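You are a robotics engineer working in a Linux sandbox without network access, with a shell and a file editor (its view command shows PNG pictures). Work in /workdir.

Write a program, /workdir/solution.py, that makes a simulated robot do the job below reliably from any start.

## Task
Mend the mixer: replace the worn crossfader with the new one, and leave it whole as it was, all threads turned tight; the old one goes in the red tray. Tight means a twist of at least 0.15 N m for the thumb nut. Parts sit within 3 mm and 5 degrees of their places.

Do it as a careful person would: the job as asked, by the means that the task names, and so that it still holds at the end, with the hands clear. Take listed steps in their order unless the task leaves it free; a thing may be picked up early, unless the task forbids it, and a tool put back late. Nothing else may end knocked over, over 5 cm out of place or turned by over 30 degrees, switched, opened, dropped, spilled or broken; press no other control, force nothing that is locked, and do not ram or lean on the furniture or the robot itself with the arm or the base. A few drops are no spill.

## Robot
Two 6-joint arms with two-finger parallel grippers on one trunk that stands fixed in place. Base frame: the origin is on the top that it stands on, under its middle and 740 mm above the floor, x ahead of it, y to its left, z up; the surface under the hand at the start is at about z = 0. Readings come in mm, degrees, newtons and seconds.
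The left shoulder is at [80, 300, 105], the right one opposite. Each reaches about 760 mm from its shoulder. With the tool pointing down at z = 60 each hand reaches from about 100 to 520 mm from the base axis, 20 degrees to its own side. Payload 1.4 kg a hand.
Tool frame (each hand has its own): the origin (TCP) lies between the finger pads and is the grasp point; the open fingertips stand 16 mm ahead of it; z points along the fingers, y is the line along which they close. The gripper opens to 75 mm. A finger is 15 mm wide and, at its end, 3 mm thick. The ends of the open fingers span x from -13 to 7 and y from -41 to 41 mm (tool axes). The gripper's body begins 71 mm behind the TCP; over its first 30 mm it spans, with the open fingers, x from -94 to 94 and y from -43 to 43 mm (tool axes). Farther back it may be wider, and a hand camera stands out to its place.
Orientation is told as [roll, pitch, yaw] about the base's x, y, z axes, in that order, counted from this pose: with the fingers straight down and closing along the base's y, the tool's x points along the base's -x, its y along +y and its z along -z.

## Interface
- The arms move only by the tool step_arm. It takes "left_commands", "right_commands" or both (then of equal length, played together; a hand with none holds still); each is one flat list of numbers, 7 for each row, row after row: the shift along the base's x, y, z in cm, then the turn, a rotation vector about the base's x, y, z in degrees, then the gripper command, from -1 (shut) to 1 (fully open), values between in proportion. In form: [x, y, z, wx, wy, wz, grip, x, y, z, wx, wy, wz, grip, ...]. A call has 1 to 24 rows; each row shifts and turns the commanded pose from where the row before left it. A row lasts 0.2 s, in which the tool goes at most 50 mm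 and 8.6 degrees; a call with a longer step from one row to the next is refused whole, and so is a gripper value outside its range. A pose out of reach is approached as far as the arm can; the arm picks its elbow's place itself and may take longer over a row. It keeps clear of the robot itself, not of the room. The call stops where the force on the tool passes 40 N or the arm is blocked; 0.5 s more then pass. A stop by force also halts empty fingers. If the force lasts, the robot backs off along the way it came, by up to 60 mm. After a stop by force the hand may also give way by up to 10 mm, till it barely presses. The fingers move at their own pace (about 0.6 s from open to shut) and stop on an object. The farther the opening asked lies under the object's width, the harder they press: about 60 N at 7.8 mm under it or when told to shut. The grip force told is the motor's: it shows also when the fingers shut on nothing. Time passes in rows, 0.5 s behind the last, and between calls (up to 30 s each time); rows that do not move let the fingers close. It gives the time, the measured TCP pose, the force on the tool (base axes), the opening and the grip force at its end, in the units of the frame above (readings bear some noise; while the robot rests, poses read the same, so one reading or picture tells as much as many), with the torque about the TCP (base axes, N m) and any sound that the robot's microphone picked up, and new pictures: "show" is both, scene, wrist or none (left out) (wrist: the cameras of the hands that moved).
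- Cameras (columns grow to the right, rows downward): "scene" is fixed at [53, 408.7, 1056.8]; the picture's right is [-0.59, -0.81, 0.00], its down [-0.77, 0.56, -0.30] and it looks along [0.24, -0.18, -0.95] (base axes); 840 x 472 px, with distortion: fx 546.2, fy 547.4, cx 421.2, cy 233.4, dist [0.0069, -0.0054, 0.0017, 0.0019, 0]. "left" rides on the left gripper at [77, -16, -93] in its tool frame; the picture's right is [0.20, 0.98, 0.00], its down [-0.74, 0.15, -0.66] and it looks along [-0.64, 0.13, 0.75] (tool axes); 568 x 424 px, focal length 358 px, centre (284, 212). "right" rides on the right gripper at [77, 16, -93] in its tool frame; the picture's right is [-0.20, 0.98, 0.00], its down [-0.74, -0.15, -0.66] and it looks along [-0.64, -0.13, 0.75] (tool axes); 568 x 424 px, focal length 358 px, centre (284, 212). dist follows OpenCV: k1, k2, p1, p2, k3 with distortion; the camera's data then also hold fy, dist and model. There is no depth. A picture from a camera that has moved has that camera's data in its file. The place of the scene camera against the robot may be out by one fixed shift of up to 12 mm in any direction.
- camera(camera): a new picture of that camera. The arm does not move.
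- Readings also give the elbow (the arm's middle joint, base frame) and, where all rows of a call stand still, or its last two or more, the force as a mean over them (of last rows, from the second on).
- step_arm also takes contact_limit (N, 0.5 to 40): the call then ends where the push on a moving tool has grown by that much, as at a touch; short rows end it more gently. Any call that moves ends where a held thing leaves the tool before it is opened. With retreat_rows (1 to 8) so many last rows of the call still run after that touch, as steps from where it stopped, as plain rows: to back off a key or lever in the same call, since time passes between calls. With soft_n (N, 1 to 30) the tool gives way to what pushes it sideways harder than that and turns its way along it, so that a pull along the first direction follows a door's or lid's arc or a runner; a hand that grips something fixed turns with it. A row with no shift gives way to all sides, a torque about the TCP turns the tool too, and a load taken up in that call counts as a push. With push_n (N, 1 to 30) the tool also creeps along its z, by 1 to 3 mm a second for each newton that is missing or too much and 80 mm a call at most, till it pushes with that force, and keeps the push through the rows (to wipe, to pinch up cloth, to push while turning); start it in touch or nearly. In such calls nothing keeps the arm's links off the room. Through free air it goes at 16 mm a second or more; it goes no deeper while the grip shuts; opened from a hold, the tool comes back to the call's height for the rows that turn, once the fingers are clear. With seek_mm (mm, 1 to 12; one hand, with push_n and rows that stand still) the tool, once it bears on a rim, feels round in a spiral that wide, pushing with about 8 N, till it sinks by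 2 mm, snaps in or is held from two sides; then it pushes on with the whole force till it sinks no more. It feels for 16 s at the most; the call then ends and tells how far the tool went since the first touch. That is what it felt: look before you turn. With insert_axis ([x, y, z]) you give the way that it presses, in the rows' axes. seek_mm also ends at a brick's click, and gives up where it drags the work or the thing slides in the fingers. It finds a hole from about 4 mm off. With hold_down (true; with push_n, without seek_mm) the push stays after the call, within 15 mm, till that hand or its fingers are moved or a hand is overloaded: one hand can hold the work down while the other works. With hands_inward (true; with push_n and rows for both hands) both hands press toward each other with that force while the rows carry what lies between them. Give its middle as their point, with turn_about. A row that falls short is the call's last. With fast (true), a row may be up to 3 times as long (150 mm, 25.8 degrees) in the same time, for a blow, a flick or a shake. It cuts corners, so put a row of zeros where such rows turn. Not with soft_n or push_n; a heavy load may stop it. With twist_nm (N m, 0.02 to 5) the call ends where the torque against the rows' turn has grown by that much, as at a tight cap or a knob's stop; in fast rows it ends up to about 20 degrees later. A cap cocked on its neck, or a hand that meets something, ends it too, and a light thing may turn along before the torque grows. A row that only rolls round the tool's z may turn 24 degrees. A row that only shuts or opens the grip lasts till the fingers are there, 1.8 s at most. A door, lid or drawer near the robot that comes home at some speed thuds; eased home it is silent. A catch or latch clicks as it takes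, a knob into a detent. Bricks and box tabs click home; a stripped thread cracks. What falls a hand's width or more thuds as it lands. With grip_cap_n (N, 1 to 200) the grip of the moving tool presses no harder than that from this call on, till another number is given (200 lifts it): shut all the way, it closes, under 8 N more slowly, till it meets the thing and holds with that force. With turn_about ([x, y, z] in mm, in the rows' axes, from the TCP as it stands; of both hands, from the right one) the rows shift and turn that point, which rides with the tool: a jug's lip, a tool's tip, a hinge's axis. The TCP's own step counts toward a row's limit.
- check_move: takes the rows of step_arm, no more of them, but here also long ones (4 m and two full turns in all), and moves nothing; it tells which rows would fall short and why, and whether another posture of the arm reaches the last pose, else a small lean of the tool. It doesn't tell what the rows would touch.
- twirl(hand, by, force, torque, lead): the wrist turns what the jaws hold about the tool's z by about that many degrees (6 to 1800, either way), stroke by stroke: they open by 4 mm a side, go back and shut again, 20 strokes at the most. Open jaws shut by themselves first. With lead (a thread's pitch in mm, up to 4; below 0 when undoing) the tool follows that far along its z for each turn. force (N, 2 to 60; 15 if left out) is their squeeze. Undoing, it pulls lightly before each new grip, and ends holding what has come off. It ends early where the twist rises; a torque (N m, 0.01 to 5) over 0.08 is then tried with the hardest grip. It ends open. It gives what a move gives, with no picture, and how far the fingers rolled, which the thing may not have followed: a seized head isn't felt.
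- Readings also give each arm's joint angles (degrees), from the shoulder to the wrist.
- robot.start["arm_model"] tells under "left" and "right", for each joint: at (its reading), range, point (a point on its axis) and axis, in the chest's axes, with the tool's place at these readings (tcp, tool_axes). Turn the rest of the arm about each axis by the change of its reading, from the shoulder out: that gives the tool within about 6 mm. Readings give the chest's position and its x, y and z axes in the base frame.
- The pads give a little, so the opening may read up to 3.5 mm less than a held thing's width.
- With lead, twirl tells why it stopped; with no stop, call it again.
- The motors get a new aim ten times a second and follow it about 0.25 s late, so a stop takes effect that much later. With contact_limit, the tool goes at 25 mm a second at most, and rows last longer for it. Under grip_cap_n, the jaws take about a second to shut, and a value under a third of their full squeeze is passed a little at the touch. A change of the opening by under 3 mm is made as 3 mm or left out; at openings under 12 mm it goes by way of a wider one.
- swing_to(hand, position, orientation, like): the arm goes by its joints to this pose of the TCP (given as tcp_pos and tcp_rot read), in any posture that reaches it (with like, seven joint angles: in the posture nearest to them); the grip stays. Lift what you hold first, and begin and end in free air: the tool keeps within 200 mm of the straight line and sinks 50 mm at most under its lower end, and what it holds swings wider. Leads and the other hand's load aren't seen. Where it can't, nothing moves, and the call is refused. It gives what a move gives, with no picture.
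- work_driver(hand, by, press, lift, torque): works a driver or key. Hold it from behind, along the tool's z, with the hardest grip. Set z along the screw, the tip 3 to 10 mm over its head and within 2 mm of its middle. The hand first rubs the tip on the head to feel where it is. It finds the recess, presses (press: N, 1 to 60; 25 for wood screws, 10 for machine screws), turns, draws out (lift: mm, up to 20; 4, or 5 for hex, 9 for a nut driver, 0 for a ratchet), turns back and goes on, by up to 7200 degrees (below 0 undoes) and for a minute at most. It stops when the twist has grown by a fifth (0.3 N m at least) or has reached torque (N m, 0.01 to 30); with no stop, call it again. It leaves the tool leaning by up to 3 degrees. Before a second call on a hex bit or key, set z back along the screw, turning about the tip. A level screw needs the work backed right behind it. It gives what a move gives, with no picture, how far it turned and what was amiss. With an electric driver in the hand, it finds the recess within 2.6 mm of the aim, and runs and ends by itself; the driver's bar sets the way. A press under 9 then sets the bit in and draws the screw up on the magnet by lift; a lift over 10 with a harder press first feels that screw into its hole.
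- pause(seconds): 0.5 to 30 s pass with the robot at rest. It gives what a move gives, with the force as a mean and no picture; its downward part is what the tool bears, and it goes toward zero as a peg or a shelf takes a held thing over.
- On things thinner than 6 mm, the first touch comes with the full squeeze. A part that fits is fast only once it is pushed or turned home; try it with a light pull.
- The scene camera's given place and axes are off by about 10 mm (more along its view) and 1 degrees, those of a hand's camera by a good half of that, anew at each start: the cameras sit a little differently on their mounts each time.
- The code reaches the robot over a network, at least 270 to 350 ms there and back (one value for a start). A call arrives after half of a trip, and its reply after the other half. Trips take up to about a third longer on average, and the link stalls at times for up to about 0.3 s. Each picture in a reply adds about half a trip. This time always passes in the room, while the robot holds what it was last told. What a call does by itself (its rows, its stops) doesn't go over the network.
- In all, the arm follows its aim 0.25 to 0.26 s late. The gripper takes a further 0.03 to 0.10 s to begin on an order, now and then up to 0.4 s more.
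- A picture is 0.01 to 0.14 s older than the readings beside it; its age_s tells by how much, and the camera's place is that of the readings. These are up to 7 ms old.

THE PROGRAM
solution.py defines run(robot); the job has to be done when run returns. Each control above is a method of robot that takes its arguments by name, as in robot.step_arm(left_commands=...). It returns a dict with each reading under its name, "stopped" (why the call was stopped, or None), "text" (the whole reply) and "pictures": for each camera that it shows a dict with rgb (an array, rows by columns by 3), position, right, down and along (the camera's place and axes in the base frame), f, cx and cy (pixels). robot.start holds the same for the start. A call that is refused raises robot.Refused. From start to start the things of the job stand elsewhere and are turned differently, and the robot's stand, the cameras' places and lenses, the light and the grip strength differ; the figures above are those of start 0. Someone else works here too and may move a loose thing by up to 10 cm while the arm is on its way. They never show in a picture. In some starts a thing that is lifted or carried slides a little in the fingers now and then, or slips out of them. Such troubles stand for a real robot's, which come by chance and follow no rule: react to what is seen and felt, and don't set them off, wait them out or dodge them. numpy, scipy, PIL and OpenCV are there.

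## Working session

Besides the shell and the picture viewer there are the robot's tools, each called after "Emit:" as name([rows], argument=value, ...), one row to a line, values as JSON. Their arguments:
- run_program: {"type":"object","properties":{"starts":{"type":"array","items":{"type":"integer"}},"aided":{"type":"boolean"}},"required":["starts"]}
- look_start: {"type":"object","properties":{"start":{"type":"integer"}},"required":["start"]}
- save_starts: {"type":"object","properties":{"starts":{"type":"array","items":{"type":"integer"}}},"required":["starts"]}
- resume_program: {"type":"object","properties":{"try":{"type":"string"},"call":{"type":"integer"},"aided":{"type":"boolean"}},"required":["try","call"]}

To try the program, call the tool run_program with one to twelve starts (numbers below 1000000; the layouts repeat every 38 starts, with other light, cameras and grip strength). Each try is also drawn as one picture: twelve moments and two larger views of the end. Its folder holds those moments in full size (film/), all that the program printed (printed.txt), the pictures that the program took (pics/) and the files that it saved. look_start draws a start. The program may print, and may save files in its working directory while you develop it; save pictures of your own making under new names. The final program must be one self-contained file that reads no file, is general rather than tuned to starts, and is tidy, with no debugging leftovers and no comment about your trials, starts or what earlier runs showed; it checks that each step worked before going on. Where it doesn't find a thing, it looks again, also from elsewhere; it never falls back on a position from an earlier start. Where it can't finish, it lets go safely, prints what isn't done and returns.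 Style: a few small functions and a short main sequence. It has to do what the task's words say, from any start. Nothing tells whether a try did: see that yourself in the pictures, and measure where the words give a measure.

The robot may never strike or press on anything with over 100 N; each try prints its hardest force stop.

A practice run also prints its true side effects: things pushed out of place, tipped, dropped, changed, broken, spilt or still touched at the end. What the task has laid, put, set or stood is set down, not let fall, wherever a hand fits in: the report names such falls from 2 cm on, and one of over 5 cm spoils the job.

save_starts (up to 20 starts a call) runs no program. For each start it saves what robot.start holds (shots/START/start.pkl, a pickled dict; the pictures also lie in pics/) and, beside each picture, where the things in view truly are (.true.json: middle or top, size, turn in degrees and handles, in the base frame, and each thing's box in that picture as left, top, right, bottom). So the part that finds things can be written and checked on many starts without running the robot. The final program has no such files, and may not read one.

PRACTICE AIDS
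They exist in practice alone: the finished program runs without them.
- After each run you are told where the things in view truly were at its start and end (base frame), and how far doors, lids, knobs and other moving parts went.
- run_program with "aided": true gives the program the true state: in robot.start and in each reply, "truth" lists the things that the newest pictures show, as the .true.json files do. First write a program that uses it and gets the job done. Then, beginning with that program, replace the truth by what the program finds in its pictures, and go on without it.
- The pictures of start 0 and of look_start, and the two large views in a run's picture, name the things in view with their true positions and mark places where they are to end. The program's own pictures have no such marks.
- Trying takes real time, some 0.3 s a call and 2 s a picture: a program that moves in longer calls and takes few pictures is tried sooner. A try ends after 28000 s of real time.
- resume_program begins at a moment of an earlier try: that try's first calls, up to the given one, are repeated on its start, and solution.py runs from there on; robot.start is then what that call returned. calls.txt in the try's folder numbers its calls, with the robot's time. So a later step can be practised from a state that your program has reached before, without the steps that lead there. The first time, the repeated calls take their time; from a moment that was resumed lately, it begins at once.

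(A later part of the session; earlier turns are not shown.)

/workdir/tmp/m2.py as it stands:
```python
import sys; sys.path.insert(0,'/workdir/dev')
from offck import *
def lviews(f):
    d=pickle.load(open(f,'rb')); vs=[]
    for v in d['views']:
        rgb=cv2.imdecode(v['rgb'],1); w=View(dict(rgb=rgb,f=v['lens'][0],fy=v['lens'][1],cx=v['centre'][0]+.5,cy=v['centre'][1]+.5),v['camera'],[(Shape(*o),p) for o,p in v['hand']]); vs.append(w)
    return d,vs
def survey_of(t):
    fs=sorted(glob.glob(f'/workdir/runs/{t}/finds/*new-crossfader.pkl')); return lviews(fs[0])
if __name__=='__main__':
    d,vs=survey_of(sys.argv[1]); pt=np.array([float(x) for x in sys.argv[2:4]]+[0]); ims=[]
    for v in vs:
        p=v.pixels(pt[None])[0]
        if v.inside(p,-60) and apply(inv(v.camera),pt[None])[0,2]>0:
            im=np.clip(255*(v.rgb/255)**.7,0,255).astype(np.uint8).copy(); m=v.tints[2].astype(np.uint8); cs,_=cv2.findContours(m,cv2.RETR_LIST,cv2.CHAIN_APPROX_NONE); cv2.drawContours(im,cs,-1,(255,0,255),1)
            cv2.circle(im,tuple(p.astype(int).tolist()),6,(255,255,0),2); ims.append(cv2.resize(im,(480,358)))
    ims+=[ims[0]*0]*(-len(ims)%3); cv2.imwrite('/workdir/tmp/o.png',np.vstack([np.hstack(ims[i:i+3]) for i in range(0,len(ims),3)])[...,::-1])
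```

```bash
cd /workdir && cat src/55_bench* src/60_hand*
```

```text
# ---------------------------------------------------------------- room on the bench

class Site(namedtuple("Site", "places bonus host")):
    """Places to choose from, in the frame of the thing that hosts them, if any."""

    @property
    def frame(self):
        return self.host.place if self.host else UPRIGHT


def robot_parts(arm, other):
    """What one arm has to keep clear of: the camera's mast, its own foot and the other arm at rest."""
    mast = [Thing("mast", size, place=pose(-40, -5)) for size in ((100, 100, 70), (50, 50, 800))]
    return mast + [Thing("foot", (80, 80, 135), place=arm.base), Thing("arm", (260, 120, 600), place=other.base @ pose(70))]


class Bench:
    """Where the mat is free, and how far points are from what is known or may be in the way."""
    CORNER, CELL, COUNT = np.array([-600, -900]), 5, 360

    def __init__(self, views, things, fixtures):
        self.things, self.fixtures = things, fixtures
        known = [(thing.shape, thing.place) for thing in things]
        across, along = np.meshgrid(*[np.arange(self.COUNT) * self.CELL] * 2)
        self.cells = np.dstack([across + self.CORNER[0], along + self.CORNER[1], 0 * across])
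        tally = np.zeros(across.shape)
        for view in views:
            ahead = apply(inv(view.camera), self.cells)[..., 2] > 0
            weight = 1 / (1 + (norm(self.cells[..., :2] - view.camera[:2, 3], axis=-1) / 250) ** 4) if view.hand else 0.04
            tally += ahead * weight * view.overhead(view.votes(MAT, known), pose(*self.CORNER), self.CELL, self.COUNT)
        mat = cv2.medianBlur((tally > 0.05).astype(np.uint8), 3) > 0
        beside = self.room(self.cells[..., None, :])
        self.mat, self.open = self.depth(mat), self.depth(mat | (beside < 50) | ((beside < 150) & (tally > -0.05)))

    def depth(self, region):
        """How far each cell lies inside a region; below 0 outside it."""
        inside, outside = (cv2.distanceTransform(part.astype(np.uint8), cv2.DIST_L2, 5) for part in (region, ~region))
        return (inside - outside) * self.CELL

    def least(self, chart, points):
        cells = np.clip((points[..., :2] - self.CORNER) / self.CELL + 0.5, 0, self.COUNT - 1).astype(int)
        return chart[cells[..., 1], cells[..., 0]].min(-1)

    def room(self, points, skipped=()):
        return np.min([thing.distance(points).min(-1) for thing in self.things + self.fixtures if thing not in skipped], 0)

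    def comfort(self, points, skipped=()):
        """Up to 25 for sets of points well clear of everything; below 0 where they may touch."""
        room = np.minimum(self.room(points, skipped) - 5, 25)
        return np.minimum(room, 5) + np.clip(room - 5, 0, 20) * 0.5 * (1 + np.clip(self.least(self.open, points) / 30, -1, 1))

    def under(self, thing):
        """The known thing that a thing lies or leans on, or None."""
        points = (thing.middle + 0.8 * (apply(thing.place, thing.points) - thing.middle)) * (1, 1, 0)
        hosts = [other for other in self.things if other is not thing and not other.small and other.size[1] >= thing.size[1]]
        return next((other for other in hosts if other.distance(points + (0, 0, other.middle[2])).min() < -2), None)

    def spots(self, thing, rest, base, near):
        """The places on the mat around an arm's base at which a thing would lie well, best near a point."""
        cells = self.cells[::4, ::4][self.mat[::4, ::4] > thing.size.min() / 2 + 12]
        cells = cells[norm(cells - base[:3, 3], axis=1) < 480]
        places = np.tile([pose(yaw=yaw) @ rest for yaw in range(0, 360, 15)], (len(cells), 1, 1, 1))
        places[..., :3, 3] += cells[:, None]
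        places = places.reshape(-1, 4, 4)
        points = apply(places, thing.points)
        margin = np.minimum(self.least(self.mat, points), self.room(points, [thing]) - 10)
        offsets = (places[:, :2, 3] - base[:2, 3]) @ (1, 1j)
        swings = np.abs(np.angle(offsets / ((near[:2] - base[:2, 3]) @ (1, 1j)), deg=True))
        handy = np.interp(np.abs(offsets), (100, 200, 380, 480), (0, 10, 10, 2)) - np.interp(swings, (50, 180), (0, 25))
        bonus = np.minimum(margin, 35) + handy - 0.03 * norm(places[:, :2, 3] - near[:2], axis=1)
        return Site(places[margin > 10], bonus[margin > 10], None)


# ---------------------------------------------------------------- taking and setting down

PLAY, HOVER = 18, 60
CLOSE, NEAR, ROUGH = ((3, 3, 1, 1.5), 8), ((5, 4, 2, 4), 20), ((15, 10, 3, 4), 44)


def hand_points(gap):
    """Points on the outside of the hand and wrist, in the tool's frame; the first four are its tips."""
    fingers_side = np.linspace([(x, gap / 2 + 3, 16) for x in (-6.5, 6.8)], [(x, gap / 2 + 25, -66) for x in (-78, 6.8)], 5)
    body = [(x, 43, -71) for x in (-94, -47, 47, 94)] + [(100, 35, -115), (-85, 35, -170), (0, 35, -170), (-44, 35, -250)]
    side = np.r_[fingers_side.reshape(-1, 3), body]
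    return np.stack([side, side * (1, -1, 1)], 1).reshape(-1, 3)


class Hand:
    """Plans grips and routes for one arm, measures things with its camera and knows what it holds."""

    def __init__(self, arm, bench, mixer):
        self.arm, self.bench, self.mixer = arm, bench, mixer
        self.held = self.grip = self.as_taken = self.in_hand = self.helper = None
        self.barred = []

    def place_of(self, thing):
        if thing is self.held:
            return self.arm.tool @ self.in_hand
        return self.mixer.place @ pose(z=thing.raised) @ thing.seat if thing in self.mixer.parts else thing.place

    def seats(self, thing):
        return Site(np.array([thing.seat @ pose(yaw=turn) for turn in thing.turns]), 0, self.mixer)

    def spots(self, thing, rest=UPRIGHT):
        """The places on the mat for a thing; those in the room that the face plate will need count less."""
        plate = self.mixer.plate
        site = self.bench.spots(thing, rest, self.arm.base, apply(self.mixer.place, (0, -75, 0)))
        kept = thing is not plate and plate in self.mixer.parts and self.best(plate, self.spots(plate))
        if kept:
            site.bonus[:] -= np.interp(outside(apply(site.places, thing.points), kept[1], plate.size).min(-1), (25, 50), (40, 0))
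        return site

    def site_of(self, thing):
        if thing in self.mixer.parts:
            return Site(thing.seat[None], 0, self.mixer)
        host = self.bench.under(thing)
        place = inv(host.place) @ thing.place if host else thing.place if thing.askew else thing.levelled
        return Site(place[None], 0, host)

    def tools(self, thing, site, grip):
        """The hand's poses for a grip at a site's places; for a nut on its stud, all through a stroke."""
        turns = np.linspace(0, -grip.stroke, 4) if site.host is self.mixer and grip.stroke else [0]
        places = site.host.levelled @ site.places if site.host else site.places
        return np.array([places @ pose(yaw=turn) @ grip.pose for turn in turns])

    def rate(self, thing, site, grip):
        """How well the hand can hold a thing with this grip at a site's places; -inf where it can't."""
        tools = self.tools(thing, site, grip)
        slack = [self.arm.slack(pose(z=lift) @ tools) for lift in (0, 20, 45, 75)]
        reach = np.min([*slack[0], *slack[1], slack[2][0] + 4 if site.host else slack[1][0]], 0) - 2
        usable = (reach > 0) & (tools[0, :, 2, 2] < -0.66)
        for barred in self.barred:
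            usable &= norm(apply(tools[[0, -1]], np.eye(3) * 100) - apply(barred, np.eye(3) * 100), axis=-1).max((0, 2)) > 15
        points = apply(tools[:, usable], hand_points(grip.width + PLAY))
        comfort = np.minimum(self.bench.comfort(points, [thing, site.host]), 2 * self.bench.room(points[..., 16:, :], [thing]) - 8)
        comfort[points[..., 4:, 2].min(-1) < 6] = -1
        crowding = np.interp(self.bench.room(points, self.bench.things), (0, 70), (25, 0))
        if not site.host:
            crowding += np.interp(self.bench.least(self.bench.open, points), (-20, 50), (25, 0))
        scores = np.full(len(usable), -np.inf)
        scores[usable] = np.where(comfort > 0, comfort - crowding, -np.inf).min(0)
        scores += np.interp(reach, (0, 5, 25), (0, 15, 18)) + np.clip(slack[2][0], -6, 0) + np.clip(slack[3][0], -3, 3) + site.bonus - 0.25 * grip.lean
        if site.host is self.mixer:
            scores -= 0.06 * norm(apply(tools, [(-130, 0, 0)])[..., 0, :2] - self.mixer.place[:2, 3], axis=-1).mean(0)
        return scores

    def ease(self, thing, grip):
        """How well the hand can take a thing from where it is."""
        return self.rate(thing, self.site_of(thing), grip)[0] - grip.cost

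    def before(self, thing, site, later):
        """A site whose places also count by how well the thing can go on from them to a later one."""
        bonus = np.full(len(site.places), -np.inf)
        for grip in thing.grips_at(site.places[0]) if len(bonus) else ():
            onward = self.rate(thing, later, grip).max(initial=-np.inf) if grip.lean < 40 and grip.cost < 25 else -np.inf
            if onward > -np.inf:
                bonus = np.maximum(bonus, onward + self.rate(thing, site, grip))
        return Site(site.places[bonus > -np.inf], bonus[bonus > -np.inf], None)

    def best(self, thing, site):
        """The grip and the place of a site that suit each other best, or None."""
        if thing is self.held:
            ways = [(0, self.grip)]
        else:
            ways = [(self.ease(thing, grip), grip) for grip in thing.grips_at(self.place_of(thing))]
        best, limit = (-np.inf, None), 46 + np.max(site.bonus, initial=-99)
        for score, grip in sorted(ways, key=lambda way: -way[0]):
            if score + limit - 0.25 * grip.lean > best[0] + 1 and len(site.places):
                scores = score + self.rate(thing, site, grip)
                best = max(best, (scores.max(), (grip, site.places[scores.argmax()])), key=lambda option: option[0])
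        return best[1]

    def gets_to(self, thing, site, grip):
        """Asks the robot whether its body is in the way of a grip, and bars the grip there if so."""
        tools = self.tools(thing, site, grip)[:, 0]
        if self.route(self.above(tools[0], HOVER), tools):
            return True
        self.barred.append(tools[[0, -1], None])
        return False

    def choose(self, thing, site):
        """The best grip and place that the arm gets to, or None."""
        for _ in range(50):
            choice = self.best(thing, site)
            if choice is None:
                return None
            grip, goal = choice[0], Site(choice[1][None], 0, site.host)
            if (thing is self.held or self.gets_to(thing, self.site_of(thing), grip)) and self.gets_to(thing, goal, grip):
                return choice
        return None

    def plan(self, thing, site):
        choice = self.choose(thing, site)
        if choice is None:
            raise Trouble(f"there is no way to move the {thing.name}")
        return choice

    def above(self, tool, height):
        """The pose that far over another, or as far over it as the arm reaches."""
        options = [pose(z=lift) @ tool for lift in np.arange(height, 0, -5)]
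        return next((option for option in options if self.arm.slack(option) > 2), tool)

    def climb(self, tool, points, height):
        """Two poses that lift the points over a height: straight up, then by the shoulder."""
        top = high = self.above(tool, height - apply(tool, points)[:, 2].min())
        for lift in range(2, 30, 2):
            if apply(high, points)[:, 2].min() < height - 2:
                high = self.arm.tool_at(self.arm.posture(top) - (0, lift, 0, 0, 0, 0))
        return [top, high]

    def route(self, goal, onward=()):
        """The best way to a pose, over everything on the bench, that the robot's body allows; or None."""
        arm, routes = self.arm, []
        load = apply(self.in_hand, self.held.points) if self.held else np.zeros((1, 3))
        points = np.r_[hand_points(arm.opening), load]
        for height in (108, 145):
            first, last = self.climb(arm.tool, points, height), self.climb(goal, points, height)[::-1]
            swings = arm.posture([arm.tool, goal])[:, 0]
            for radius in (None, 230, 175, 120):
                stops = first + [arm.lookout(swing, radius) for swing in swings if radius] + last
                path = np.array([stops[0]] + [step for a, b in zip(stops, stops[1:]) for step in arm.swept(a, b)])
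                off_arm = norm(apply(inv(arm.base) @ path, load)[..., :2], axis=-1).min(-1) - 60
                comfort = np.minimum(self.bench.comfort(apply(path, points)), off_arm)
                routes.append((comfort.min() + comfort.mean() - 0.1 * len(path), [*path, goal]))
        ranked = sorted(routes, key=lambda route: -route[0])
        return next((path for _, path in ranked if arm.reaches(path, onward)), None)

    def travel(self, goal):
        """Goes to a pose, and ends with a picture; where the arm falls short, it plans anew from there."""
        for tries_left in (2, 1, 0):
            path = self.route(goal)
            if path is None:
                raise Trouble("the robot's body is in the way")
            try:
                return self.arm.follow(path, look=True, settle=True)
            except Trouble:
                if self.arm.hitch is not FELL_SHORT or not tries_left:
                    raise
                self.arm.free_joints()

    @property
    def resting(self):
        return not self.held and norm(self.arm.tool - self.arm.lookout(0)) < 15

    def rest(self):
        if not self.resting:
            self.travel(self.arm.lookout(0))

    def surroundings(self, skipped):
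        """The shapes and places of the things that may hide a thing."""
        host = skipped in self.bench.things and not skipped.lost and self.bench.under(skipped)
        things = [thing for thing in [*self.bench.things, self.held] if thing not in (None, skipped, host)]
        return [(thing.shape, self.place_of(thing)) for thing in things]

    def track(self, thing, scope=CLOSE, least=0.2):
        """Measures a loose thing, or the mixer around a part's seat, close to where it was."""
        subject, centre = (thing, UPRIGHT) if thing in self.bench.things else (self.mixer, thing.seat)
        place, score = measure(self.arm.view(), subject, subject.place, scope[0], self.surroundings(subject), scope[1], centre)
        if score > least:
            subject.place = place
        return score > least

    def locate(self, thing):
        """Finds a loose thing again, from here or else from elsewhere."""
        old = thing.place
        alike = [other for other in self.bench.things + self.mixer.parts if other is not thing and other.small and thing.small]
        for count, view in enumerate(self.views_of(old[:3, 3])):
            thing.lost |= count > 2 and thing.seat is not None
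            place = find([view], thing, self.surroundings(thing), [self.place_of(other)[:3, 3] for other in alike])
            if place is not None:
                turns = thing.turns if abs(place[2, 2]) > 0.9 else [0]
                thing.place = min((place @ pose(yaw=turn) for turn in turns), key=lambda new: norm(new[:3, :3] - old[:3, :3]))
                return
        raise Trouble(f"the {thing.name} is not to be seen")

    def views_of(self, point):
        """Views from here, from around a point, and then from all round the arm's foot."""
        yield self.arm.view()
        self.arm.opening = self.arm.opening if self.held else 75
        swing, radius = self.arm.bearing(point)
        around = [(np.degrees(aside / radius), radius - nearer) for nearer, aside in ((110, 0), (170, 60), (170, -60), (50, 70), (50, -70))]
        for turn, reach in around + [(turn, 0) for turn in (35, 70, 110, -35, -70, -110)]:
            path = self.route(self.arm.lookout(swing + turn, np.clip(reach, 120, 290)))
            if path:
                self.arm.follow(path, look=True, settle=True)
                yield self.arm.view()

    def inspect(self):
        """Measures how the held thing sits in the fingers, whose shadow hides what is printed on it."""
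        view, shape = self.arm.view(), (self.held.body or self.held.shape).at(self.as_taken)
        others = view.hand + self.surroundings(self.held)
        for search, least in ((0, 0.4), (30, 0.5)):
            place, quality = fit(view, shape, self.arm.tool, self.held.slip, others, search, 100)
            if quality > least:
                self.in_hand = inv(self.arm.tool) @ place @ self.as_taken
                return

    def confirm(self, thing):
        """Measures a loose thing or a part's seat anew; tells whether it is about where it was."""
        subject = thing if thing in self.bench.things else self.mixer
        old, tool = subject.place, self.arm.tool
        if subject is not self.mixer or not self.track(thing, ROUGH, 0.35):
            self.locate(subject)
        change = step_between(old, subject.place)
        return norm(change[:2]) < 20 and norm(change[3:]) < 15 and norm(self.arm.tool - tool) < 2

    def hover(self, thing, tool, height=HOVER):
        """Brings the hand over a pose on a thing; tells whether the thing is about where it was."""
        self.travel(self.above(self.place_of(thing) @ tool, height))
        return self.confirm(thing)

    def approach(self, thing, site):
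        """Brings the open hand over a thing that is to go to a site; gives the grip for it."""
        for _ in range(4):
            self.grip = self.plan(thing, site)[0]
            self.arm.opening = self.grip.width + PLAY
            if self.hover(thing, self.grip.pose):
                return self.grip
        raise Trouble(f"the {thing.name} is never where it was")

    def feel_level(self, thing, grip):
        """Touches the mat on both sides of a small thing, to learn how far from the camera it was seen."""
        sight = apply(thing.place, (0, 0, 10)) - (self.arm.tool @ self.arm.mount)[:3, 3]
        self.arm.follow([pose(z=18) @ thing.place @ grip], settle=True, pace=12)
        if not self.push(-5, 70, lambda lag: lag > 8):
            raise Trouble(f"there is nothing under the {thing.name}")
        level = apply(self.arm.tool, hand_points(self.arm.opening)[:4])[:, 2].min()
        thing.place, thing.lost = pose(*sight * (level - thing.level) / sight[2]) @ thing.place, False
        self.arm.relax(-6)

    def close_in(self, thing, grip, height=25):
        """Brings the open fingers around a thing, from a height, till they get no closer."""
        misses = [np.inf]
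        for back in (height, 0, 0, 0, 0):
            self.arm.follow([self.place_of(thing) @ grip @ pose(z=-back)], look=True, settle=True, pace=12)
            if not self.track(thing, NEAR if back else CLOSE):
                raise Trouble(f"the {thing.name} is not where it was")
            miss = step_between(self.arm.tool, self.place_of(thing) @ grip)
            misses.append(norm(miss[:3]))
            if (misses[-1] < 1.3 and norm(miss[3:]) < 2) or (len(misses) > 3 and misses[-1] > 0.8 * misses[-2]):
                break
        if misses[-1] > 4:
            raise Trouble(f"the fingers do not get around the {thing.name}")

    def shut(self, thing, grip):
        """Shuts the fingers, which square the thing up and centre it between them."""
        offset = to_twist(inv(self.arm.tool) @ self.place_of(thing) @ grip.pose)
        self.grip, self.as_taken = grip, to_pose(offset * (1, 0, 1, 0, 1, 0)) @ inv(grip.pose)
        self.arm.set_opening(0, grip_cap_n=200)
        if not self.grips_it():
            raise Trouble(f"the fingers missed the {thing.name}")

    def grips_it(self):
        return self.arm.opening == 0 and abs(self.arm.read("finger_gap") - self.grip.width) < 2.5

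    def hold(self, thing):
        (self.mixer.parts if thing in self.mixer.parts else self.bench.things).remove(thing)
        self.held, self.in_hand, thing.lost = thing, self.as_taken, False

    def pick_up(self, thing, site):
        grip = self.approach(thing, site)
        if thing.small:
            self.feel_level(thing, grip.pose)
        self.close_in(thing, grip.pose, 8 if thing.small else 25)
        self.shut(thing, grip)
        self.hold(thing)
        self.arm.follow([self.above(self.arm.tool, 45 + thing.sag)], pace=10)

    def push(self, step, most, done):
        """Moves the aim up or down in steps, with the hand kept straight, till done(lag); tells if so."""
        arm, start = self.arm, self.arm.tool
        for aim in np.arange(step, np.sign(step) * (most + 1), step):
            ran = arm.play([np.r_[0, 0, step, np.clip(0.8 * step_between(arm.tool, start)[3:], -1, 1)]])
            if done(abs(aim - (arm.tool[2, 3] - start[2, 3]))):
                return True
            if not ran:
                raise Trouble(arm.hitch)
        return False

    def let_go(self, seated=False):
        """Opens the fingers, rises and takes a picture."""
        if self.held:
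            self.held.place = self.place_of(self.held)
            (self.mixer.parts if seated else self.bench.things).append(self.held)
            self.held = None
        if self.arm.opening == 0:
            self.arm.set_opening(max(self.grip.width, self.arm.read("finger_gap")) + PLAY)
        self.arm.follow([self.above(self.arm.tool, 50)], look=True, pace=12)

    def carry(self, site):
        """Brings the held thing over the best of a site's places, and gives that place."""
        for _ in range(4):
            place, old = self.plan(self.held, site)[1], site.frame
            self.travel(self.above(old @ place @ inv(self.in_hand), 50))
            self.inspect()
            if not site.host or self.held is self.mixer.plate or self.confirm(self.held if site.host is self.mixer else site.host):
                return place
        raise Trouble(f"the {site.host.name} is never where it was")

    def lower(self):
        """Lets the held thing down till something bears it, lets go, and looks how it lies."""
        thing = self.held
        if not self.push(-5, 160, lambda lag: lag > 8 + thing.sag):
            raise Trouble(f"there is nothing under the {thing.name}")
        self.arm.relax(3 + thing.sag)
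        self.let_go()
        thing.place = pose(z=thing.level) @ thing.levelled
        self.locate(thing)

    def set_down(self, site):
        place = self.carry(site)
        self.arm.follow([self.above(site.frame @ place @ inv(self.in_hand), 18 + self.held.sag)], settle=True, pace=12)
        self.lower()

    def put_aside(self):
        """Sets the held thing down on the mat, or right here if the arm gets to no free place."""
        self.held.place = self.place_of(self.held)
        site = self.spots(self.held, self.held.rest)
        if self.choose(self.held, site):
            return self.set_down(site)
        self.lower()

    def distrust(self, thing):
        """Makes the last grip dearer, and half as much those that close along the same line."""
        for grip in [*thing.grips, *thing.side_grips] if self.grip else ():
            grip.cost += 3 * (grip is self.grip) + 3 * (abs(grip.pose[:3, 1] @ self.grip.pose[:3, 1]) > 0.9)

    def recover(self):
        """Gets clear after a step went wrong; puts down what the fingers hold, and looks for what has left them."""
        if self.resting:
            return
        thing = self.held
        self.arm.relax()
        self.arm.free_joints()
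        if thing and self.grips_it():
            self.arm.follow([self.above(self.arm.tool, 30)], pace=8)
            return self.put_aside()
        self.let_go()
        if thing:
            thing.lost = True
            self.locate(thing)
```

```bash
cd /workdir && cat src/70_job* src/80_main* && cat build.sh dev/rec.py dev/tip.py
```

```text
# ---------------------------------------------------------------- the steps of the job

THREAD, PITCH = 6.2, 1


def face_handily(hand, thing):
    """Of the like poses of a thing that is upside down, takes the one from which it is tipped best."""
    site, turns = hand.site_of(thing), np.array([pose(yaw=turn) for turn in thing.turns])
    site = site._replace(places=site.places @ turns)
    ways = [grip for grip in thing.side_grips if (rolled(thing.size, 108) @ grip.pose)[2, 2] < -0.66]
    thing.place = thing.place @ turns[np.max([hand.rate(thing, site, grip) for grip in ways], 0).argmax()]


def way_to_stand(hand, thing, eager):
    """The hand and the site for the next move that gets a part to stand in the working hand's reach."""
    helper, side = hand.helper, rolled(thing.size, 90)
    if thing.place[2, 2] < -0.9:
        face_handily(hand, thing)
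        side = rolled(thing.size, 108)
    standing = hand.spots(thing, rolled(thing.size, 0 if stands(thing.place) else thing.short))
    standing = standing if thing.small else hand.before(thing, standing, hand.seats(thing))
    lying = hand.before(thing, hand.spots(thing, side), standing)
    ways = (hand, standing), (hand, lying), (helper, standing), (helper, lying), (helper, helper.spots(thing, side))
    best, enough = (-np.inf, hand, standing), -np.inf if eager else 15
    for rank, (worker, site) in enumerate(ways):
        if best[0] > enough - 3 * rank or not worker.best(thing, site):
            continue
        worker.helper.rest()
        choice = worker.choose(thing, site)
        if choice:
            best = max(best, (min(worker.ease(thing, choice[0]), 15) - 3 * rank, worker, site), key=lambda way: way[0])
    return best[1:]


def stand_up(hand, part):
    """Sees to it that a loose part stands on the mat, where the hand can take it to its seat."""
    for move in range(6):
        if stands(part.place) and not (part.askew or hand.bench.under(part)) and hand.choose(part, hand.seats(part)):
            return hand.helper.rest()
        worker, site = way_to_stand(hand, part, eager=move > 0)
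        worker.helper.rest()
        worker.pick_up(part, site)
        worker.set_down(site)
    raise Trouble(f"the {part.name} does not stand")


def pull_out(hand, part, site):
    """Pulls a cap or the crossfader out of its seat and sets it down."""
    grip = hand.approach(part, site)
    hand.close_in(part, grip.pose)
    hand.shut(part, grip)
    start = hand.arm.tool[2, 3]
    if not (hand.push(8, 88, lambda lag: hand.arm.tool[2, 3] > start + 12) and hand.grips_it()):
        raise Trouble(f"the {part.name} does not come off")
    hand.hold(part)
    hand.set_down(site)


def pull_off(hand, part):
    if part in hand.mixer.parts:
        pull_out(hand, part, hand.spots(part))
    stand_up(hand, part)


def stroke(start, end, lead=0):
    """The steps of the screw motion from one pose to another, with a rise along the thread added."""
    share = expm(logm(end @ inv(start)).real / 18)
    path = [pose(z=lead * k / 18) @ np.linalg.matrix_power(share, k) @ start for k in range(19)]
    return steps_along(path)


def stroke_ends(hand, nut, grip):
    """Finds the aims for the clockwise and the other end of a stroke, and leaves the hand at the first."""
    far = pose(yaw=-grip.stroke) @ grip.pose
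    hand.close_in(nut, grip.pose)
    near, hand.as_taken = hand.arm.aim, inv(grip.pose)
    if not any(hand.hover(nut, far, 30) for _ in range(3)):
        raise Trouble("the mixer is never where it was")
    hand.close_in(nut, far, 15)
    return hand.arm.aim, near


def unscrew(hand, nut):
    arm, site = hand.arm, hand.spots(nut)
    if nut in hand.mixer.parts:
        grip = hand.approach(nut, site)
        start, end = stroke_ends(hand, nut, grip)
        for count in range(1, 14 * 360 // grip.stroke):
            arm.opening, lead = 0, min(PITCH * grip.stroke / 360, THREAD - nut.raised)
            arm.run([STILL] + stroke(start, end, lead), grip_cap_n=200)
            nut.raised += lead
            if not hand.grips_it():
                raise Trouble(f"the fingers lost the {nut.name}")
            if nut.raised > THREAD - 0.01 and count % 2:
                if arm.rise(14) > 8:
                    break
                arm.rise(-14)
            arm.opening = grip.width + PLAY
            arm.run([STILL] + stroke(end, start))
        else:
            raise Trouble(f"the {nut.name} does not come off")
        hand.hold(nut)
        hand.set_down(site)
    stand_up(hand, nut)


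def lift_off(hand, plate):
    site = hand.spots(plate)
    if plate in hand.mixer.parts:
        hand.pick_up(plate, site)
        hand.set_down(site)
    stand_up(hand, plate)


def align(hand, seat, heights):
    """Holds a part right over a seat."""
    part = hand.held
    for height in heights:
        hand.arm.follow([hand.mixer.place @ seat @ pose(z=height) @ inv(hand.in_hand)], look=True, settle=True, pace=12)
        hand.track(part, least=0.45 if part is hand.mixer.plate else 0.2)
        hand.inspect()
        miss = apply(inv(hand.mixer.place @ seat) @ hand.place_of(part), part.points) - part.points - (0, 0, part.entry)
        if np.abs(miss[:, :2]).max() < 0.6 and np.abs(miss[:, 2]).max() < 2:
            return


def sinks(hand, seat, depth):
    """Lets the held part down, circling where it would first catch; tells whether it went in."""
    arm, part = hand.arm, hand.held
    spiral = [pose(yaw=45 * k) @ pose(3.5 * np.sin(np.pi * k / 20)) @ pose(yaw=-45 * k) for k in range(21)]
    arm.rise(-8, pace=2)
    arm.run(steps_along(spiral))
    arm.rise(4 - depth - part.sag, pace=3)
    left = apply(inv(hand.mixer.place @ seat) @ hand.place_of(part), part.points)[:, 2] - part.points[:, 2]
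    if left.mean() < part.entry - depth + 5 and np.ptp(left) < 10:
        return True
    arm.rise(4 + depth + part.sag)
    return False


def lower_into_seat(hand, part, depth):
    """Takes a part and lets it down onto its seat, trying a little aside where it catches."""
    site = hand.seats(part)
    hand.pick_up(part, site)
    seat = hand.carry(site)
    align(hand, seat, [part.entry + 15])
    ahead = heading(inv(hand.mixer.place @ seat) @ hand.arm.tool)
    for aside, turn in [(0, 0)] + [(2.2, turn) for turn in (0, 180, 60, 240, 120, 300)]:
        align(hand, seat @ pose(*apply(pose(yaw=ahead + turn), (aside, 0, 0))), [part.entry] * 4)
        if sinks(hand, seat, depth):
            return
    raise Trouble(f"the {part.name} does not go onto its seat")


def press_on(hand, part):
    """Presses a part home, after a new grip has let it settle straight on its seat."""
    arm = hand.arm
    stand_up(hand, part)
    arm.sounds = ""
    lower_into_seat(hand, part, part.entry - 1)
    for most in (45, 80):
        arm.relax(3)
        arm.set_opening(hand.grip.width + 8)
        arm.set_opening(0)
        if hand.push(-5, most, lambda lag: "snap" in arm.sounds):
            arm.relax()
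            return hand.let_go(seated=True)
    raise Trouble(f"the {part.name} does not click home")


def lay_on(hand, plate):
    """The plate hides its seat, so the empty hand measures the seat first, from where it will hold the plate."""
    stand_up(hand, plate)
    grip = hand.plan(plate, hand.seats(plate))[0]
    hand.arm.opening, grip.cost = grip.width + PLAY, grip.cost - 6
    if not any(hand.hover(hand.mixer, plate.seat @ grip.pose) for _ in range(3)):
        raise Trouble("the mixer is never where it was")
    for _ in range(2):
        hand.arm.follow([hand.mixer.place @ plate.seat @ pose(z=plate.entry) @ grip.pose], look=True, settle=True, pace=12)
        hand.track(hand.mixer, NEAR)
    lower_into_seat(hand, plate, plate.entry)
    hand.let_go(seated=True)


def tighten(hand, idle):
    """Turns the gripped nut on in small steps; tells whether the twist rose well over 0.15 N m."""
    arm, credit = hand.arm, 0
    centre = (arm.tool @ inv(hand.grip.pose))[:3, 3]
    for _ in range(12):
        step = step_between(arm.tool, pose(*centre, yaw=-3) @ pose(*-centre) @ arm.tool)
        arm.run([step, STILL, STILL])
        credit += max(arm.read("torque")[2] - idle - 0.15, 0)
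        if credit > 0.25:
            arm.run([-step])
            return True
    return False


def run_down(hand, nut, grip, idle):
    """Turns a nut on with a light grip till it meets resistance; idle gathers the twists read before that."""
    arm, (end, start) = hand.arm, stroke_ends(hand, nut, grip)
    while nut.raised > -3:
        arm.run([STILL] + stroke(end, start))
        arm.opening, lead, before = 0, np.clip(nut.raised, 0, PITCH * grip.stroke / 360), arm.tool
        ran = arm.play([STILL] + stroke(start, end, -lead) + [STILL] * 2, grip_cap_n=25, twist_nm=0.2)
        nut.raised += PITCH * heading(arm.tool @ inv(before)) / 360
        if arm.read("finger_gap") < grip.width - 6:
            hand.hold(nut)
            raise Trouble(f"the {nut.name} is not on its stud")
        if not ran or arm.read("torque")[2] > np.median(idle) + 0.15:
            return True
        idle.append(arm.read("torque")[2])
        arm.opening = grip.width + PLAY
    return False


def screw_on(hand, nut):
    """Sets a nut on its stud and turns it tight; one that binds early or never does is taken off again."""
    if nut not in hand.mixer.parts:
        stand_up(hand, nut)
        lower_into_seat(hand, nut, nut.entry - THREAD)
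        nut.raised = THREAD
        hand.let_go(seated=True)
    idle = [0.05]
    for _ in range(4):
        grip = hand.approach(nut, hand.seats(nut))
        if not run_down(hand, nut, grip, idle):
            break
        hand.shut(nut, grip)
        tight = tighten(hand, np.median(idle))
        hand.let_go()
        if tight and nut.raised < 2:
            nut.raised = 0
            return
        if tight:
            break
    nut.raised = np.clip(nut.raised, 0, THREAD)
    unscrew(hand, nut)
    raise Trouble(f"the {nut.name} does not get tight")


# ---------------------------------------------------------------- the job

def discover(robot, arms, views, thing):
    """Finds a thing in the views so far, or else in more of them."""
    for swings in ((), (60, 20, 0), (100, -20, 0)):
        if swings:
            views += [view for arm in arms for view in arm.scan(swings)] + [scene_view(robot)]
        thing.place = find(views, thing)
        if thing.place is not None:
            return thing
    raise Trouble(f"the {thing.name} is not to be seen")


def scene_view(robot):
    return View(robot.camera(camera="scene")["pictures"]["scene"])


def survey(robot):
    """Looks round with all cameras; gives the hand that is to work, the tray and the new crossfader."""
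    arms, views = [Arm(robot, "left"), Arm(robot, "right")], [View(robot.start["pictures"]["scene"])]
    for arm in arms:
        own = [arm.view(), *arm.scan((0, 80, 40))]
        arm.calibrate(own)
        views += own
    views.append(scene_view(robot))
    mixer = discover(robot, arms, views, Mixer())
    plate = apply(mixer.place, (0, -90, 0))
    arm, idle = sorted(arms, key=lambda arm: arm.bearing(plate)[1])
    views += idle.scan([0]) + arm.scan((120, 155, -114, -76, -38))
    views.append(scene_view(robot))
    tray = discover(robot, arms, views, red_tray())
    fader = discover(robot, arms, views, crossfader("new crossfader", BLUE, BLUE))
    things = [mixer, tray, fader]
    hand, helper = (Hand(a, Bench(views, things, robot_parts(a, b)), mixer) for a, b in ((arm, idle), (idle, arm)))
    hand.helper, helper.helper = helper, hand
    swing, radius = arm.bearing(plate)
    hand.travel(arm.lookout(swing, np.clip(radius - 90, 120, 290)))
    hand.locate(mixer)
    return hand, tray, fader


def in_tray(part, tray):
    corners = apply(part.place, part.points) * (1, 1, 0) + (0, 0, tray.middle[2])
    return not (part.lost or part.askew) and tray.distance(corners).max() < 0


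def scrap(hand, fader, tray):
    """Pulls the worn crossfader out and sets it down along the middle of the tray."""
    places = np.array([pose(x, 0, 4, yaw=yaw) for x in (-15, 0, 15) for yaw in range(0, 360, 15)])
    bonus = 10 * np.abs(places[:, 0, 0]) - 0.3 * np.abs(places[:, 0, 3])
    if fader in hand.mixer.parts:
        pull_out(hand, fader, Site(places, bonus, tray))
    elif not in_tray(fader, tray):
        site = Site(places @ fader.rest, bonus, tray)
        hand.pick_up(fader, site)
        hand.set_down(site)
    if not in_tray(fader, tray):
        raise Trouble(f"the {fader.name} is not in the tray")


def steps_of_job(mixer, tray, new_fader):
    return [(stand_up, new_fader),
            *((pull_off, part) for part in mixer.caps),
            *((unscrew, part) for part in mixer.nuts),
            (lift_off, mixer.plate),
            (scrap, mixer.fader, tray),
            (press_on, new_fader),
            (lay_on, mixer.plate),
            *((screw_on, part) for part in mixer.nuts),
            *((press_on, part) for part in mixer.caps)]


def describe(step, part, *_):
    return f"{step.__name__.replace('_', ' ')} the {part.name}"


def works(action, *arguments):
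    """Runs an action, and tells what went wrong if it did not work."""
    try:
        action(*arguments)
    except Trouble as trouble:
        print(f"Trouble: {trouble}.")
        return False
    return True


def attempt(hand, step, part, *more):
    """Tries a step a few times, with the hands freed after each try that fails."""
    for _ in range(6):
        if works(step, hand, part, *more):
            return True
        for worker in (hand, hand.helper):
            worker.distrust(part)
            if not any(works(worker.recover) for _ in range(3)):
                return False
    return False


def run(robot):
    try:
        hand, tray, new_fader = survey(robot)
    except Trouble as trouble:
        return print(f"Nothing is done: {trouble}.")
    steps = steps_of_job(hand.mixer, tray, new_fader)
    while steps and attempt(hand, *steps[0]):
        steps.pop(0)
    works(hand.rest)
    works(hand.helper.rest)
    print(f"Not done: {', '.join(describe(*step) for step in steps)}." if steps else "The mixer is mended.")
cd /workdir; cat src/*.py > solution.py
[ -n "$1" ] && printf '\n\n_CFG = %s\n' "$(python3 -c "import json;print(repr(json.load(open('tmp/cfg.json'))))")" >> solution.py
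for t in "$@"; do cat dev/$t.py >> solution.py; done


# ---- practice recorder (not part of the final program)
import pickle as _pickle, json as _json, os as _os, time as _time, traceback as _tb
np.set_printoptions(suppress=True, linewidth=200, precision=1)
_LOG = open('log.txt', 'w'); _S = dict(call=0, pic=0, truth={}, views=[], t=0)
def L(*a):
    print(f"[{_S['call']}|{_S['t']:.0f}]", *a, file=_LOG); _LOG.flush()
class _Proxy:
    def __init__(s, r): s._r = r; s.start = r.start; s.Refused = r.Refused
    def __getattr__(s, n):
        f = getattr(s._r, n)
        def g(**k):
            _S['call'] += 1
            if _S['t'] > _S.get('cap', 1e9): raise RuntimeError('practice time cap')
            try: r = f(**k)
            except s._r.Refused as e: L('REFUSED', n, e); raise
            _S['t'] = r.get('time', _S['t'])
            for t in r.get('truth') or []: _S['truth'][t['name']] = t
            _S['now'] = r.get('truth') or _S.get('now')
            if n == 'step_arm':
                side = 'left' if 'left_commands' in k else 'right'; rows = np.reshape(k[side + '_commands'], (-1, 7))
                o = {a: b for a, b in k.items() if 'commands' not in a and a != 'show'}
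                L('   .', side[0], len(rows), 'd', rows[:, :3].sum(0) * 10, rows[:, 3:6].sum(0), '->', np.array(r[side + '_tcp_pos']), np.array(r[side + '_tcp_rot']),
                  'gap', r[side + '_finger_gap'], 'F', np.array(r[side + '_ft_force']), 'Tz', r[side + '_torque'][2], o or '', 'PIC' if r['pictures'] else '', ('HEARD ' + str(r['heard'])) if r.get('heard') else '', ('STOP ' + str(r['stopped'])) if r['stopped'] else '', [(a, b) for a, b in r.items() if 'reach' in a] or '')
                if 'seek_mm' in k: L('   text', [l for l in r['text'].split('\n') if not l.startswith(('left_', 'right_', 'chest', 'time'))])
            if n == 'check_move' and 'every' not in r['text']: L('   check', r['text'][:150])
            return r
        return g
def _wrap(cls, name, fmt):
    f = getattr(cls, name)
    def g(s, *a, **k):
        r = f(s, *a, **k)
        try: L(name, fmt(s, r, *a, **k))
        except Exception as e: L(name, 'logfail', repr(e))
        return r
    setattr(cls, name, g)
_fit0 = fit
def fit(view, shape, guess, spread, others=(), search=0, faint=30):
    r = _fit0(view, shape, guess, spread, others, search, faint); _S['fit'] = (view, shape, guess, r, others, spread, search); return r
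def _snap(tag):
    view, shape, guess, (place, q), others, spread, search = _S['fit']
    _os.makedirs('fits', exist_ok=True)
    _pickle.dump(dict(rgb=cv2.imencode('.png', view.rgb.astype(np.uint8))[1], lens=view.lens, centre=view.centre, camera=view.camera, shape=(shape.faces, shape.lines), guess=guess, place=place, q=q, spread=spread, search=search,
                      others=[((o.faces, o.lines), p) for o, p in others], truth=_S.get('now')), open(f"fits/{_S['call']:04d}_{tag}.pkl", 'wb'))
    return f"q={q:.2f} moved {step_between(guess, place)}"
_measure0 = measure
def measure(view, thing, guess, doubt, others, search, centre=UPRIGHT):
    r = _S['score'] = _measure0(view, thing, guess, doubt, others, search, centre)
    _S['fit'] = (view, (thing.closeup or thing.shape).at(inv(centre)), guess @ centre, (r[0] @ centre, r[1]), view.hand + others, doubt, search); return r
_wrap(Hand, 'track', lambda s, r, thing, *a, **k: f"{thing.name} {r} {_snap('track')} miss {step_between(s.arm.tool, s.place_of(thing))[:3]}")
_wrap(Hand, 'inspect', lambda s, r: f"{s.held.name} {_snap('inspect')}")
_wrap(Hand, 'feel_level', lambda s, r, thing, g: f"{thing.name} level {thing.level:.1f}")
_wrap(Hand, 'locate', lambda s, r, thing, *a, **k: f"{thing.name} at {thing.place[:3, 3]} up {thing.place[2, :3]} hd {heading(thing.place):.0f} truth {[(t['centre'], t['yaw']) for t in _S.get('now') or [] if 'centre' in t and norm(np.array(t['centre'][:2]) - thing.place[:2, 3]) < 40]}")
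_wrap(Hand, 'plan', lambda s, r, thing, site: f"{thing.name} w{r[0].width} lean{r[0].lean} to {(site.frame @ r[1])[:3, 3]} roll {s.arm.posture(s.place_of(thing) @ r[0].pose)[5]:.0f}->{s.arm.posture(site.frame @ r[1] @ r[0].pose)[5]:.0f}")
_sinks0 = sinks
def sinks(hand, seat, depth):
    _S['left'] = None; rise = hand.arm.rise
    def rec(h, pace=6):
        if h > 0: _S['left'] = (inv(hand.mixer.place @ seat) @ hand.place_of(hand.held))[:3, 3]
        return rise(h, pace)
    hand.arm.rise = rec
    try: r = _sinks0(hand, seat, depth)
    finally: del hand.arm.rise
    L('SINKS', hand.held.name, r, (inv(hand.mixer.place @ seat) @ hand.place_of(hand.held))[:3, 3] if r else _S['left'], 'entry-depth', hand.held.entry - depth); return r
_find0 = find
def find(views, thing, others=(), taken=()):
    r = _find0(views, thing, others, taken); _os.makedirs('finds', exist_ok=True); sh = lambda l: [((o.faces, o.lines), p) for o, p in l]
    _pickle.dump(dict(views=[dict(rgb=cv2.imencode('.png', v.rgb.astype(np.uint8))[1], lens=v.lens, centre=v.centre, camera=v.camera, hand=sh(v.hand)) for v in views], name=thing.name, parts=[p.name for p in getattr(thing, 'parts', [])],
        others=sh(others), old=thing.place, lost=thing.lost, taken=taken, result=r, truth=list(_S['truth'].values())), open(f"finds/{_S['call']:04d}_{thing.name.replace(' ', '-')}.pkl", 'wb'))
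    L('find', thing.name, 'LOST' if thing.lost else '', len(views), None if r is None else (r[:3, 3], round(heading(r)), round(r[2, 2], 2)))
    return r
def _parts(mixer, tray, fader): return [mixer, tray, fader, mixer.fader, mixer.plate, *mixer.nuts, *mixer.caps]
def _dump(hand, tray, fader, k):
    helper = hand.helper; al = _parts(hand.mixer, tray, fader)
    _pickle.dump(dict(step=k, call=_S['call'], side=hand.arm.side, hands=[dict(mount=h.arm.mount, opening=h.arm.opening, mat=h.bench.mat.astype(np.float16), open=h.bench.open.astype(np.float16)) for h in (hand, helper)],
                      places=[t.place for t in al], raised=[t.raised for t in al], lost=[t.lost for t in al], loose=[al.index(t) for t in hand.bench.things], parts=[al.index(t) for t in hand.mixer.parts]), open(f'ck{k:02d}.pkl', 'wb'))
def _load(robot, c):
    d = _pickle.load(open(f"/workdir/runs/{c['try']}/ck{c['step']:02d}.pkl", 'rb')); _S['call'] = d['call']
    now = robot.start; robot.start = _pickle.load(open('/workdir/shots/0/start.pkl', 'rb'))
    arms = [Arm(robot, s) for s in (d['side'], 'left' if d['side'] == 'right' else 'right')]
    mixer, tray, fader = Mixer(), red_tray(), crossfader("new crossfader", BLUE, BLUE); al = _parts(mixer, tray, fader)
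    for t, p, r in zip(al, d['places'], d['raised']): t.place, t.raised = p, r
    for t, l in zip(al, d.get("lost", [])): t.lost = l
    things = [al[i] for i in d['loose']]; mixer.parts = [al[i] for i in d['parts']]; hands = []
    for a, b, h in zip(arms, arms[::-1], d['hands']):
        a.reply, a.mount, a.opening = now, h['mount'], h['opening']; a.aim = a.tool
        bench = Bench.__new__(Bench); bench.things, bench.fixtures = things, robot_parts(a, b); xx, yy = np.meshgrid(*[np.arange(360) * 5] * 2); bench.cells = np.dstack([xx - 600, yy - 900, 0 * xx]); bench.mat, bench.open = h['mat'].astype(np.float32), h['open'].astype(np.float32)
        hands.append(Hand(a, bench, mixer))
    hands[0].helper, hands[1].helper = hands[::-1]
    return hands[0], tray, fader
_survey0, _steps0, _attempt0, _run0 = survey, steps_of_job, attempt, run
def _cfg(): return _CFG
def survey(robot):
    _S['first'] = 0; _S['last'] = _cfg().get('last', 99); _S['cap'] = robot.start['time'] + _cfg().get('cap', 3000)
    if robot.start['time'] > 0:
        c = min(_cfg()['resume'], key=lambda c: norm(np.array(c['tcp']) - robot.start[c['side'] + '_tcp_pos']))
        _S['first'] = c['step']; r = _load(robot, c)
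    else: r = _survey0(robot)
    _S['state'] = r; L('SURVEY', r[0].arm.side, [(t.name, t.place[:2, 3], round(heading(t.place))) for t in r[0].bench.things])
    return r
def steps_of_job(*a):
    _S['k'] = _S['first']; return _steps0(*a)[_S['first']:_S['last'] + 1]
def attempt(hands, *st):
    k = _S['k']; _S['k'] += 1; _dump(*_S['state'], k); arm = _S['state'][0].arm
    L('STEP', k, st[0].__name__, st[1].name, _json.dumps(dict(side=arm.side, tcp=list(arm.read('tcp_pos'))))); return _attempt0(hands, *st)
_print0 = print
def print(*a, **k):
    if 'file' in k: return _print0(*a, **k)
    if a[0] != _S.get('said'): _print0(f"[{_S['call']}]", str(a[0])[:110])
    _S['said'] = a[0]; L('PRINT', *a)
def run(robot):
    try: _run0(_Proxy(robot))
    except SystemError: pass
    except Exception:
        L('CRASH', _tb.format_exc()); _print0(_tb.format_exc()[-330:])
    L('END cpu', round(_time.process_time()))

def attempt(h, step, *a):
    arm = h.arm; m = h.mixer; _S['k'] = 20
    def tr(part):
        t = min((t for t in _S['truth'].values() if 'centre' in t), key=lambda t: 0)
        c = [t for t in _S['now'] if 'centre' in t and t['name'].split()[-1] == part.name.split()[-1]]
        return min(((t['centre'], t['yaw']) for t in c), key=lambda t: norm(np.array(t[0][:2]) - part.middle[:2]), default=None)
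    for k, rolls in _cfg()['tips']:
        part = (m.nuts + m.caps)[k]
        part.grips = part.grips + grips((0, 0, 5), (90, 270), 23.4, (36, -36))
        for roll in rolls:
            def tip(h, part):
                site = h.spots(part, rolled(part.size, roll))
                if roll == 72: site = h.before(part, site, h.spots(part, rolled(part.size, 162)))
                h.pick_up(part, site); h.set_down(site)
            ok = _attempt0(h, tip, part)
            print(part.name + f' tipped {roll} {ok} up {part.place[2, 2]:.2f} {tr(part)}')
        part.grips = part.grips[:-4]
        h.travel(arm.lookout(arm.bearing(part.middle)[0] + 12, 220))
        part.place, part.lost = pose(*arm.tool[:3, 3]), True
        ok = works(h.locate, part)
        print(part.name + f' found {ok} {part.middle.round()} up {part.place[2, 2]:.2f} {tr(part)}')
        ok = _attempt0(h, stand_up, part)
        print(part.name + f' stood {ok} up {part.place[2, 2]:.2f} {tr(part)}')
    raise SystemError
```

```bash
cd /workdir && cp -r src tmp/src_ctx9 && cat dev/ed.py | head -30 && grep -n "taken" dev/*.py tmp/m8.py tmp/n3.py | cut -c1-220 && cat tmp/cfg.json | cut -c1-400; cat dev/ck.py
```

```text
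def _p(f): return '/workdir/'+(f if '/' in f else f'src/{f}.py')
def sub(f,a,b):
    f=_p(f); s=open(f).read(); assert s.count(a)==1,(f,a,s.count(a)); open(f,'w').write(s.replace(a,b))
def between(f,a,b,new):
    f=_p(f); s=open(f).read(); i=s.index(a); j=s.index(b,i) if b else len(s); open(f,'w').write(s[:i]+new+s[j:])
dev/rec.py:67:def find(views, thing, others=(), taken=()):
dev/rec.py:68:    r = _find0(views, thing, others, taken); _os.makedirs('finds', exist_ok=True); sh = lambda l: [((o.faces, o.lines), p) for o, p in l]
dev/rec.py:70:        others=sh(others), old=thing.place, lost=thing.lost, taken=taken, result=r, truth=list(_S['truth'].values())), open(f"finds/{_S['call']:04d}_{thing.name.replace(' ', '-')}.pkl", 'wb'))
dev/refind.py:15:    G['home_in']=m; r=find(d['views'],d['thing'],d['others'],d.get('taken',())); G['home_in']=_h0
{"resume": [{"try": "033_start5", "step": 6, "side": "left", "tcp": [420.3, -2.0, 75.8]}, {"try": "033_start16", "step": 6, "side": "left", "tcp": [220.6, 279.3, 68.3]}, {"try": "033_start9", "step": 6, "side": "left", "tcp": [81.3, -2.9, 67.7]}, {"try": "033_start15", "step": 6, "side": "left", "tcp": [156.9, 118.0, 65.5]}], "tips": [[0, [72, 162]], [2, [72, 162]], [1, [58]], [4, [72]]]}
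"""ck.py [last=N] TRY:STEP ... : sets up resumes; prints call numbers"""
import sys,json,re
cfg=dict(resume=[])
for a in sys.argv[1:]:
    if '=' in a: cfg[a.split('=')[0]]=int(a.split('=')[1]); continue
    t,k=a.split(':')
    l=next(l for l in open(f'/workdir/runs/{t}/log.txt') if f'] STEP {k} ' in l)
    cfg['resume'].append({'try':t,'step':int(k),**json.loads(l[l.index('{'):])}); print(t,'call',l[1:l.index('|')],l[:l.index('{')])
json.dump(cfg,open('/workdir/tmp/cfg.json','w'))
```

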